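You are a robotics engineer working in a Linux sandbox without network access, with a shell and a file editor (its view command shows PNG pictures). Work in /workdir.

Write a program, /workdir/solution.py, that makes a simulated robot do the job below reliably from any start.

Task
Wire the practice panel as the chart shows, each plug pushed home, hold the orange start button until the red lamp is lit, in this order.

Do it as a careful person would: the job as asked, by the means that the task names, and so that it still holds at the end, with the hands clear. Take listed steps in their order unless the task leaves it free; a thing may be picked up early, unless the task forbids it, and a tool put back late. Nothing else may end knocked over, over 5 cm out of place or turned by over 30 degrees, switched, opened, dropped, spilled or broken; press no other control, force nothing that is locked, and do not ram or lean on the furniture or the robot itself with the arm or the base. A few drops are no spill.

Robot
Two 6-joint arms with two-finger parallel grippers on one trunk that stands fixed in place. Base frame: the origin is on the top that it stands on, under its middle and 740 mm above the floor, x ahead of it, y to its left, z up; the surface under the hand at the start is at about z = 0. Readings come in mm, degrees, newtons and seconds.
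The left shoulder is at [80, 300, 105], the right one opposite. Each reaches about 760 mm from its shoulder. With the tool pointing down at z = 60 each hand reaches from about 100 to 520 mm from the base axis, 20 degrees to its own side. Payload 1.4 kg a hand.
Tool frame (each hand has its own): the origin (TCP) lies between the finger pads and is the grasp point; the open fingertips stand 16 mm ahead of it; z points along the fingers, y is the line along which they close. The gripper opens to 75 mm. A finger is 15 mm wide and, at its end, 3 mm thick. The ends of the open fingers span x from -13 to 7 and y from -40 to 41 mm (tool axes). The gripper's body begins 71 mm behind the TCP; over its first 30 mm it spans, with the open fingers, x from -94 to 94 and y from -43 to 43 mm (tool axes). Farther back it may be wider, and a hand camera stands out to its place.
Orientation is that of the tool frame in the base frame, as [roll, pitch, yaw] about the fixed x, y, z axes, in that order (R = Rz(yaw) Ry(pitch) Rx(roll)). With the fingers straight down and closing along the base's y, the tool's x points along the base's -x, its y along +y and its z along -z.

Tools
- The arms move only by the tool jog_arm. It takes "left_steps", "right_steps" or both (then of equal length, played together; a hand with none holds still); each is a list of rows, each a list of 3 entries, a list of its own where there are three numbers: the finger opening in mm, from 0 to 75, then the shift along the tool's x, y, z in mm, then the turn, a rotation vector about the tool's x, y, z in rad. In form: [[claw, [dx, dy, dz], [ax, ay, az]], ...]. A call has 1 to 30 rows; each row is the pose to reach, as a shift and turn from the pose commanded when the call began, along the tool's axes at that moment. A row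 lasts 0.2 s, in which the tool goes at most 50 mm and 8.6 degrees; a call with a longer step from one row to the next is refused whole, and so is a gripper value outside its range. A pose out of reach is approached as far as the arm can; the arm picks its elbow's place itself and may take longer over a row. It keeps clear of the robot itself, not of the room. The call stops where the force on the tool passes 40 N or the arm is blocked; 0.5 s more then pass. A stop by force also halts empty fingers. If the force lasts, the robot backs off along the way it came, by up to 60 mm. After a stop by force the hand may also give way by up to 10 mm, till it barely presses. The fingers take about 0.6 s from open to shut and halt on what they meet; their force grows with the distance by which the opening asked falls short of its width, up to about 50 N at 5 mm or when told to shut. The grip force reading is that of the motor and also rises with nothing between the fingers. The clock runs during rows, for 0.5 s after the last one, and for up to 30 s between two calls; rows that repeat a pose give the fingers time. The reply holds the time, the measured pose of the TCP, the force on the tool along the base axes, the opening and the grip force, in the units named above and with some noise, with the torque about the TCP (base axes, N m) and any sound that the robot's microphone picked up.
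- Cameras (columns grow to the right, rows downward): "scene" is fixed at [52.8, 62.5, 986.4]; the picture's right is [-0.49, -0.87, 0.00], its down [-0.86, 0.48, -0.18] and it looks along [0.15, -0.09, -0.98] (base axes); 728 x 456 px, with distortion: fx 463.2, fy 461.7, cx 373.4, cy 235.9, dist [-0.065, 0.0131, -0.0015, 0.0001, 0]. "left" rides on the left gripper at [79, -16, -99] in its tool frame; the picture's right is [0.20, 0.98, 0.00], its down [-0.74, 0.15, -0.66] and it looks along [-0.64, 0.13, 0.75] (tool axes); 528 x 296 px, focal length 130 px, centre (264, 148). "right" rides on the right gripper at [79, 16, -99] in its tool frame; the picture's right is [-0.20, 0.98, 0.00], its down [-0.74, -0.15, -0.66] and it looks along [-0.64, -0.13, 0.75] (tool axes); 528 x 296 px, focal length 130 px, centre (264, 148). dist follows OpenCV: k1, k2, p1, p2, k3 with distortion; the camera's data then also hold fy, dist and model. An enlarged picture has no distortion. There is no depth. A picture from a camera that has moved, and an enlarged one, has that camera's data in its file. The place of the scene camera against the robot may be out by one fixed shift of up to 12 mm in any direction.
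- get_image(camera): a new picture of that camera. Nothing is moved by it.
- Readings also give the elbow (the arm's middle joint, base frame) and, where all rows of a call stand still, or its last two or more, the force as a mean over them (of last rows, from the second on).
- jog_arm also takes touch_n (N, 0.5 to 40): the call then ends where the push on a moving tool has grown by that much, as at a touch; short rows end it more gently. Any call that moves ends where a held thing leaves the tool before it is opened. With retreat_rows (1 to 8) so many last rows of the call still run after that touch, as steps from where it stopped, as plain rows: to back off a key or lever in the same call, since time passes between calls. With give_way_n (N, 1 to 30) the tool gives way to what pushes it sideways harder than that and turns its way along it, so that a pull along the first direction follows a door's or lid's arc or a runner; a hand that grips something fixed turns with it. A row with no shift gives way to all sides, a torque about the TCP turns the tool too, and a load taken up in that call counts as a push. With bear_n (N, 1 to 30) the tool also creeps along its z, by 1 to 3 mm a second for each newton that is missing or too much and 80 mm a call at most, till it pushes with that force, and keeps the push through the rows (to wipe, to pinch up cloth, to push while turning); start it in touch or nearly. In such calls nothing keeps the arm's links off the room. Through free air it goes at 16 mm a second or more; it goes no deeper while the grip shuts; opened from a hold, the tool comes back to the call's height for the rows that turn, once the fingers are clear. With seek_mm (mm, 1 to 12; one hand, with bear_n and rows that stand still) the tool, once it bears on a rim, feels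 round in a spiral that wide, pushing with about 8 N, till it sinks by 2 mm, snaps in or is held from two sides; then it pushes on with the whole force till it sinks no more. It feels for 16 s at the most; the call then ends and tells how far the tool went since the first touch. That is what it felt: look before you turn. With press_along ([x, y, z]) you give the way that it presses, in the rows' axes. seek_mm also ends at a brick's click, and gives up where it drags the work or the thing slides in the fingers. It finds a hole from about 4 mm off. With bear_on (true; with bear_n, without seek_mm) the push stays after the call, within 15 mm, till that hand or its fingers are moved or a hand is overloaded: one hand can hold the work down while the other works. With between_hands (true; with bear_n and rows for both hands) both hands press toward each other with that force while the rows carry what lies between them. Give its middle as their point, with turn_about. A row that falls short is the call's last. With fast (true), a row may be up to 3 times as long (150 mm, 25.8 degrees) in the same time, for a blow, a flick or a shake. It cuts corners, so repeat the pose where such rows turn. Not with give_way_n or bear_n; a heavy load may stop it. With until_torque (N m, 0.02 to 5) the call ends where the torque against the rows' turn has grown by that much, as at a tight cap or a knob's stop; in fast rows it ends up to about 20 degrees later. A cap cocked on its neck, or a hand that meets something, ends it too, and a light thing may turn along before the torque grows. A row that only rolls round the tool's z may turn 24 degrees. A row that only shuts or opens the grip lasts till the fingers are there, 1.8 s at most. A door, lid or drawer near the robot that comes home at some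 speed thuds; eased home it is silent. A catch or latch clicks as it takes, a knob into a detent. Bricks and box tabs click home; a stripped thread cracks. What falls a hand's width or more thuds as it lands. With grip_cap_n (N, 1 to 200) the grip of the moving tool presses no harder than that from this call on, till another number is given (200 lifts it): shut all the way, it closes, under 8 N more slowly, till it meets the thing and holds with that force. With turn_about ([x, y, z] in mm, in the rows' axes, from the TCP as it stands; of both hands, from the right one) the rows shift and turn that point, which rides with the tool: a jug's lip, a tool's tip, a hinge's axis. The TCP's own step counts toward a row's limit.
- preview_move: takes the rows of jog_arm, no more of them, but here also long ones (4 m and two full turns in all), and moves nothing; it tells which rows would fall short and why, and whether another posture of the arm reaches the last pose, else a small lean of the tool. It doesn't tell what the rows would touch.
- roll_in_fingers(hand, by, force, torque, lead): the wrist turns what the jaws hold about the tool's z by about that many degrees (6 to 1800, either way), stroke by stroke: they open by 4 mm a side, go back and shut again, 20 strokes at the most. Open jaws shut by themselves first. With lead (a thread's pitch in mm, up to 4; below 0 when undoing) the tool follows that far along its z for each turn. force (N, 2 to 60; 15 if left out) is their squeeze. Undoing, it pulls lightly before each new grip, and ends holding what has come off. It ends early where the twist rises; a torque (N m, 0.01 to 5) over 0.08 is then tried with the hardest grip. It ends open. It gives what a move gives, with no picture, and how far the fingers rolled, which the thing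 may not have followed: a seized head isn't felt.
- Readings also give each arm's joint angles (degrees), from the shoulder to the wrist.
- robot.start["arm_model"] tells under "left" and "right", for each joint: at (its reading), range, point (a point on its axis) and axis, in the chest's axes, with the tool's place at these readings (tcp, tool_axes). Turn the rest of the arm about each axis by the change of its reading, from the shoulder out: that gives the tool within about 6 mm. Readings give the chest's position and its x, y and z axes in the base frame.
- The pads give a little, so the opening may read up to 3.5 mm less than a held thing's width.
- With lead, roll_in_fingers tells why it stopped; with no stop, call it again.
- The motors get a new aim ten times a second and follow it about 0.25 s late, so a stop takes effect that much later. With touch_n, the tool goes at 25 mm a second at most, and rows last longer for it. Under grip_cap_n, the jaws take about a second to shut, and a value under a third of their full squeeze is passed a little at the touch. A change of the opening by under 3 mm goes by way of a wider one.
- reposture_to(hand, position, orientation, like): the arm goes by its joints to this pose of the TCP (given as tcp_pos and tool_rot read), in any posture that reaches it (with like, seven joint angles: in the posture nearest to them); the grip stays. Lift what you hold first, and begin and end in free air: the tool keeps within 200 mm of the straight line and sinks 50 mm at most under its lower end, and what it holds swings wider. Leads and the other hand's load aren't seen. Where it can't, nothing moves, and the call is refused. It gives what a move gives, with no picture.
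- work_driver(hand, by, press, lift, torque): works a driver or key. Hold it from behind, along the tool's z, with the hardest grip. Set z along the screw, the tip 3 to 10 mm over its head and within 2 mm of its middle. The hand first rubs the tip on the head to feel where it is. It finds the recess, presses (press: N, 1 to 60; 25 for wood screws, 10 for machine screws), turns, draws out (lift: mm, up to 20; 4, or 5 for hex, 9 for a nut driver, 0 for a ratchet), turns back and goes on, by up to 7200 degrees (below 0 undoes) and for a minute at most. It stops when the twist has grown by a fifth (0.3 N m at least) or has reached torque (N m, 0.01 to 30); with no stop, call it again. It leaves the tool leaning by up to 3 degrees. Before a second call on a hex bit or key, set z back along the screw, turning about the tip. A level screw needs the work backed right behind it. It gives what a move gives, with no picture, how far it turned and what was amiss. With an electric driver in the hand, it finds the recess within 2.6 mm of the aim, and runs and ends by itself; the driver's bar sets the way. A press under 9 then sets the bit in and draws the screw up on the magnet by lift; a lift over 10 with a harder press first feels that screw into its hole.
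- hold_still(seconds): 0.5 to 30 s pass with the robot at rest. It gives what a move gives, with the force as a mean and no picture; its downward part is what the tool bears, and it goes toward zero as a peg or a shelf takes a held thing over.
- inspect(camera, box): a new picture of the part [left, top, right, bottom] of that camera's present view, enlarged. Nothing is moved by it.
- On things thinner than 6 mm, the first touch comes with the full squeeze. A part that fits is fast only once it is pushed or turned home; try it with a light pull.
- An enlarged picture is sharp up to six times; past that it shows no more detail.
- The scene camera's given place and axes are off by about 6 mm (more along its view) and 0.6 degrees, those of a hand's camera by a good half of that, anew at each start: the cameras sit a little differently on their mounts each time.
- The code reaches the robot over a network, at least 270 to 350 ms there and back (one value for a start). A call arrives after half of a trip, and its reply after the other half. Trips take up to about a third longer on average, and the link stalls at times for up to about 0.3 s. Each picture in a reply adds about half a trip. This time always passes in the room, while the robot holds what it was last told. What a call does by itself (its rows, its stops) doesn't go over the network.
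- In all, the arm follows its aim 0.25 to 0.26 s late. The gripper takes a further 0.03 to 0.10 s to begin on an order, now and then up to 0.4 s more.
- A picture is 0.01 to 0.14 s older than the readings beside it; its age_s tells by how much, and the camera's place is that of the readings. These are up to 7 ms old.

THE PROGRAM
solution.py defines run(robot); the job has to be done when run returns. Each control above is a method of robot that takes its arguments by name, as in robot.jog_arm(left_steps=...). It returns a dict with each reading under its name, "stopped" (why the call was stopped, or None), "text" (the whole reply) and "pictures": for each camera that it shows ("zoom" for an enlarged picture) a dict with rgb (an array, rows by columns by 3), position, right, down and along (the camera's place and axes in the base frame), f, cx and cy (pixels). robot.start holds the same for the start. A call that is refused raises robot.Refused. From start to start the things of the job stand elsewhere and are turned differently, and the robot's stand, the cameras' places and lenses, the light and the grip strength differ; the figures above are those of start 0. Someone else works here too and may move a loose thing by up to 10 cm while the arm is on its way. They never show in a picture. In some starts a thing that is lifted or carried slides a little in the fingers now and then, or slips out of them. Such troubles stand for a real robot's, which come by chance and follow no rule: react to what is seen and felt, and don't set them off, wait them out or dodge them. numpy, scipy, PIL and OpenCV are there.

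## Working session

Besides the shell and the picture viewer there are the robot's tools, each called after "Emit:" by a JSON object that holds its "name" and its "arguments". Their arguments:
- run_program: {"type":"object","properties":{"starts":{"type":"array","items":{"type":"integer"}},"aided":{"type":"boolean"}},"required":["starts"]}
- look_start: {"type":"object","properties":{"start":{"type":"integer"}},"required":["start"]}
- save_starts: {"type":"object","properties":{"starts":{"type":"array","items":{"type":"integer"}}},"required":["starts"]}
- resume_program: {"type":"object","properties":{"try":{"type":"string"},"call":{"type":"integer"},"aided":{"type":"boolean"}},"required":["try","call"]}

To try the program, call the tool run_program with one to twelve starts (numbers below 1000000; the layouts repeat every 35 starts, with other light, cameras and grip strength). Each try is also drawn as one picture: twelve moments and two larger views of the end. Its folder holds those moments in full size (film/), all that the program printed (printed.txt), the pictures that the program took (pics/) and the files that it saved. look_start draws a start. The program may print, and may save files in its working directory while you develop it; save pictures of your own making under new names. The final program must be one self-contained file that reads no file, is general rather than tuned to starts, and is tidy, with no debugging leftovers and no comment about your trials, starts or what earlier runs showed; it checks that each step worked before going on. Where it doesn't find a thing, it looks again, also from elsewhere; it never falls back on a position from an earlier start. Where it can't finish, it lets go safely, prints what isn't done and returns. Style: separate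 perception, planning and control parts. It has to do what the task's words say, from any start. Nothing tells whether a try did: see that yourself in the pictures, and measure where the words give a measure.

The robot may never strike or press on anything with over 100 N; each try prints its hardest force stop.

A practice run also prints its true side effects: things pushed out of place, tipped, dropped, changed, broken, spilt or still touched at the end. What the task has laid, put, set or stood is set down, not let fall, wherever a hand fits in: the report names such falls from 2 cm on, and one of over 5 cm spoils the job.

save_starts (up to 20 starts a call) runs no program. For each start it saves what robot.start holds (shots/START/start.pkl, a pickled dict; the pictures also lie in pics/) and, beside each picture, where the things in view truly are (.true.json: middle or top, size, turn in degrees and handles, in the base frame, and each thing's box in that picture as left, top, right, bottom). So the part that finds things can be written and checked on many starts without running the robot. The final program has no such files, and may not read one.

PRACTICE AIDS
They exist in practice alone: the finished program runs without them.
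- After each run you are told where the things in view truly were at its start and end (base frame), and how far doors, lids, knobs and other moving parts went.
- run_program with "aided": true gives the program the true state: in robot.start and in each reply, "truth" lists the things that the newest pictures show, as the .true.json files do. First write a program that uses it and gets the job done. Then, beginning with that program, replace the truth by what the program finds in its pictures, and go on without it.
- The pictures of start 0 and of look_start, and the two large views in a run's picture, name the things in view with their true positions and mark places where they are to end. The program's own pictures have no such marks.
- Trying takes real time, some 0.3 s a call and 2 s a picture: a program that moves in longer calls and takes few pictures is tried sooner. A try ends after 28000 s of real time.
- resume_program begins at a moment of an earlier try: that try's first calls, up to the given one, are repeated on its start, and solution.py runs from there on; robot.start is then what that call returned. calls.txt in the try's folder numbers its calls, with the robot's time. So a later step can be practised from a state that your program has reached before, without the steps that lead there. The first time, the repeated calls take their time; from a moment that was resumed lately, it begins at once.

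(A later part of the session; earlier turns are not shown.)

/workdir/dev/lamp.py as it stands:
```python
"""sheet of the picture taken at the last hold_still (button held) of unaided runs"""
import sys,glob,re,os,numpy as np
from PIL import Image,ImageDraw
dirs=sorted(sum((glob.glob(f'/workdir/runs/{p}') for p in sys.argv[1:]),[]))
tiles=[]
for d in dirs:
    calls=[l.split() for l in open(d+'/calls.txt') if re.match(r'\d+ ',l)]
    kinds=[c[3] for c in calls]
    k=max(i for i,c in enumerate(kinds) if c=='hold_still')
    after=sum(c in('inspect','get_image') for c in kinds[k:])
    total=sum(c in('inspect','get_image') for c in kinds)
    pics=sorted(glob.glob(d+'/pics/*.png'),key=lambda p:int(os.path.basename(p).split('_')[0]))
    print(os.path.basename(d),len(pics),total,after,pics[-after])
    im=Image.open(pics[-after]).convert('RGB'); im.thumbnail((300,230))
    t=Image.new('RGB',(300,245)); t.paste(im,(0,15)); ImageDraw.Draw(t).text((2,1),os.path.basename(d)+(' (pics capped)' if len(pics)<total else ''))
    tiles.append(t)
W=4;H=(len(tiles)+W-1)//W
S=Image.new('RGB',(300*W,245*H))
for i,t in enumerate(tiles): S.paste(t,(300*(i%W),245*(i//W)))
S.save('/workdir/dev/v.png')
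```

```bash
cd /workdir && ls -la solution.py && wc -l solution.py && python -c "import ast;ast.parse(open('solution.py').read());print('ok')" && grep -nE "open\(|truth|pickle|imwrite|\.save\(" solution.py | head; python dev/lamp.py '038_*'; ls runs/038_start731 | head -20
```

```text
-rw-r--r-- 1 agent agent 124323 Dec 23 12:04 solution.py
2408 solution.py
ok
038_start724 221 218 16 /workdir/runs/038_start724/pics/594_zoom.png
038_start725 211 208 10 /workdir/runs/038_start725/pics/581_zoom.png
038_start726 240 237 12 /workdir/runs/038_start726/pics/668_zoom.png
038_start727 308 305 10 /workdir/runs/038_start727/pics/881_zoom.png
038_start728 280 277 10 /workdir/runs/038_start728/pics/742_zoom.png
038_start729 222 219 12 /workdir/runs/038_start729/pics/608_zoom.png
038_start730 223 220 12 /workdir/runs/038_start730/pics/605_zoom.png
038_start731 696 693 1 /workdir/runs/038_start731/pics/1754_zoom.png
038_start732 358 355 12 /workdir/runs/038_start732/pics/1009_zoom.png
038_start733 213 210 12 /workdir/runs/038_start733/pics/575_zoom.png
038_start734 315 312 10 /workdir/runs/038_start734/pics/834_zoom.png
038_start748 223 220 10 /workdir/runs/038_start748/pics/604_zoom.png
calls.txt
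film
film.png
pics
printed.txt
solution.py
```

View /workdir/dev/v.png

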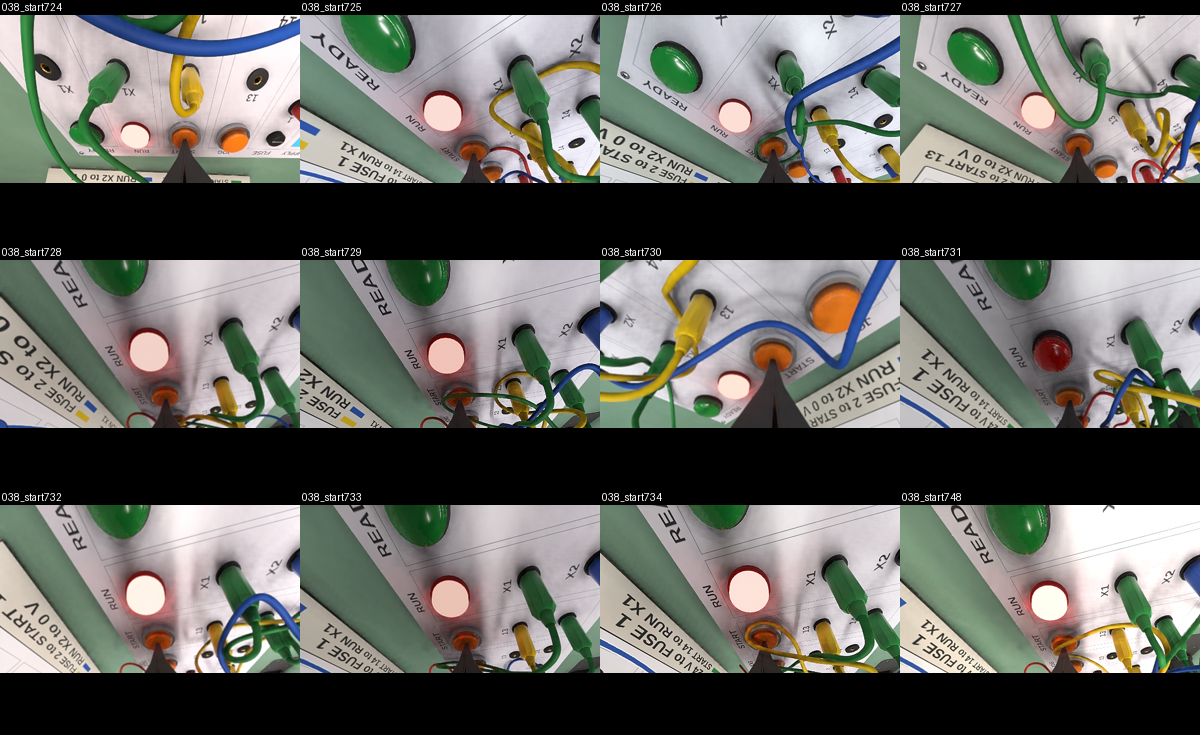

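```bash
cd /workdir && cat runs/038_start731/printed.txt | cut -c1-220 | uniq -c | head -60
```

```text
      1 Setback: no loose green plug was found where a hand can take it.
      1 Setback: the green plug is not in the fingers.
      1 Setback: the right hand does not get down to the green plug.
      1 Setback: no green plug lies under the left hand.
     21 Setback: the red lamp did not light.
      1 Not done: start button held until the red lamp is lit.
```

View /workdir/runs/038_start731/film.png

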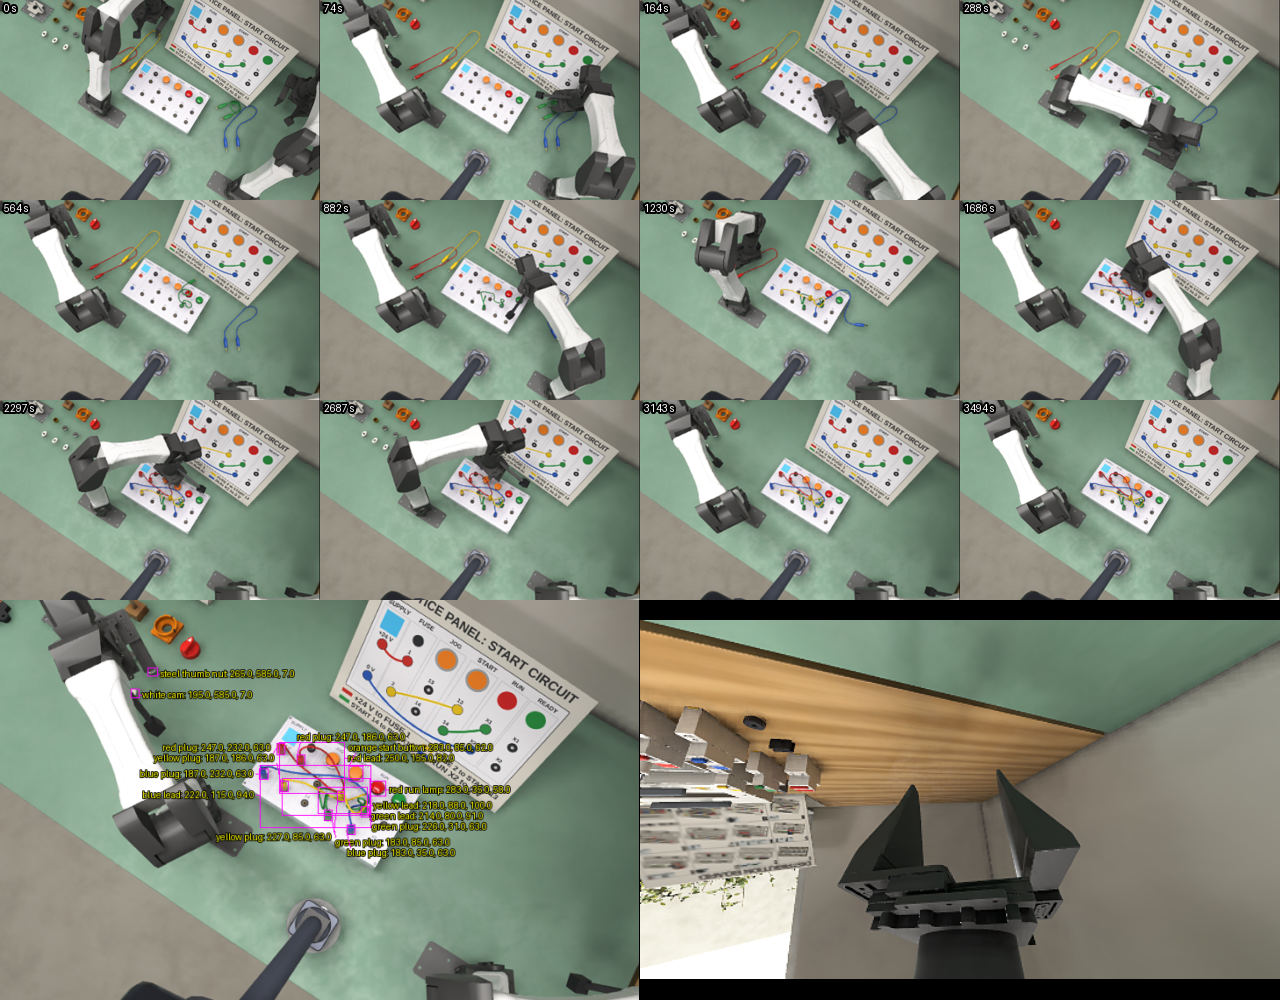

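```bash
cd /workdir && cmp solution.py runs/038_start731/solution.py && echo same; for d in runs/038_*; do echo "== $d"; uniq -c $d/printed.txt | cut -c1-160; done
```

```text
same
== runs/038_start724
      1 Done: the panel is wired and the red lamp was lit.
== runs/038_start725
      1 Done: the panel is wired and the red lamp was lit.
== runs/038_start726
      1 Done: the panel is wired and the red lamp was lit.
== runs/038_start727
      1 Setback: the yellow plug is not in the fingers.
      1 Done: the panel is wired and the red lamp was lit.
== runs/038_start728
      1 Done: the panel is wired and the red lamp was lit.
== runs/038_start729
      1 Setback: the right hand does not get down to the blue plug.
      1 Setback: the blue plug is not in the fingers.
      1 Done: the panel is wired and the red lamp was lit.
== runs/038_start730
      1 Done: the panel is wired and the red lamp was lit.
== runs/038_start731
      1 Setback: no loose green plug was found where a hand can take it.
      1 Setback: the green plug is not in the fingers.
      1 Setback: the right hand does not get down to the green plug.
      1 Setback: no green plug lies under the left hand.
     21 Setback: the red lamp did not light.
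      1 Not done: start button held until the red lamp is lit.
== runs/038_start732
      1 Setback: the right hand cannot take the green plug where it lies.
      1 Setback: the left hand cannot take the green plug where it lies.
      1 Setback: no loose green plug was found where a hand can take it.
      1 Setback: the left arm fell short on its way.
      1 Setback: the right arm has no free route.
      1 Setback: no loose green plug was found where a hand can take it.
      1 Setback: the yellow plug is held the wrong way round.
      1 Done: the panel is wired and the red lamp was lit.
== runs/038_start733
      1 Done: the panel is wired and the red lamp was lit.
== runs/038_start734
      1 Setback: no loose blue plug was found where a hand can take it.
      1 Setback: there is no place to turn the plug.
      1 Done: the panel is wired and the red lamp was lit.
== runs/038_start748
      1 Done: the panel is wired and the red lamp was lit.
```

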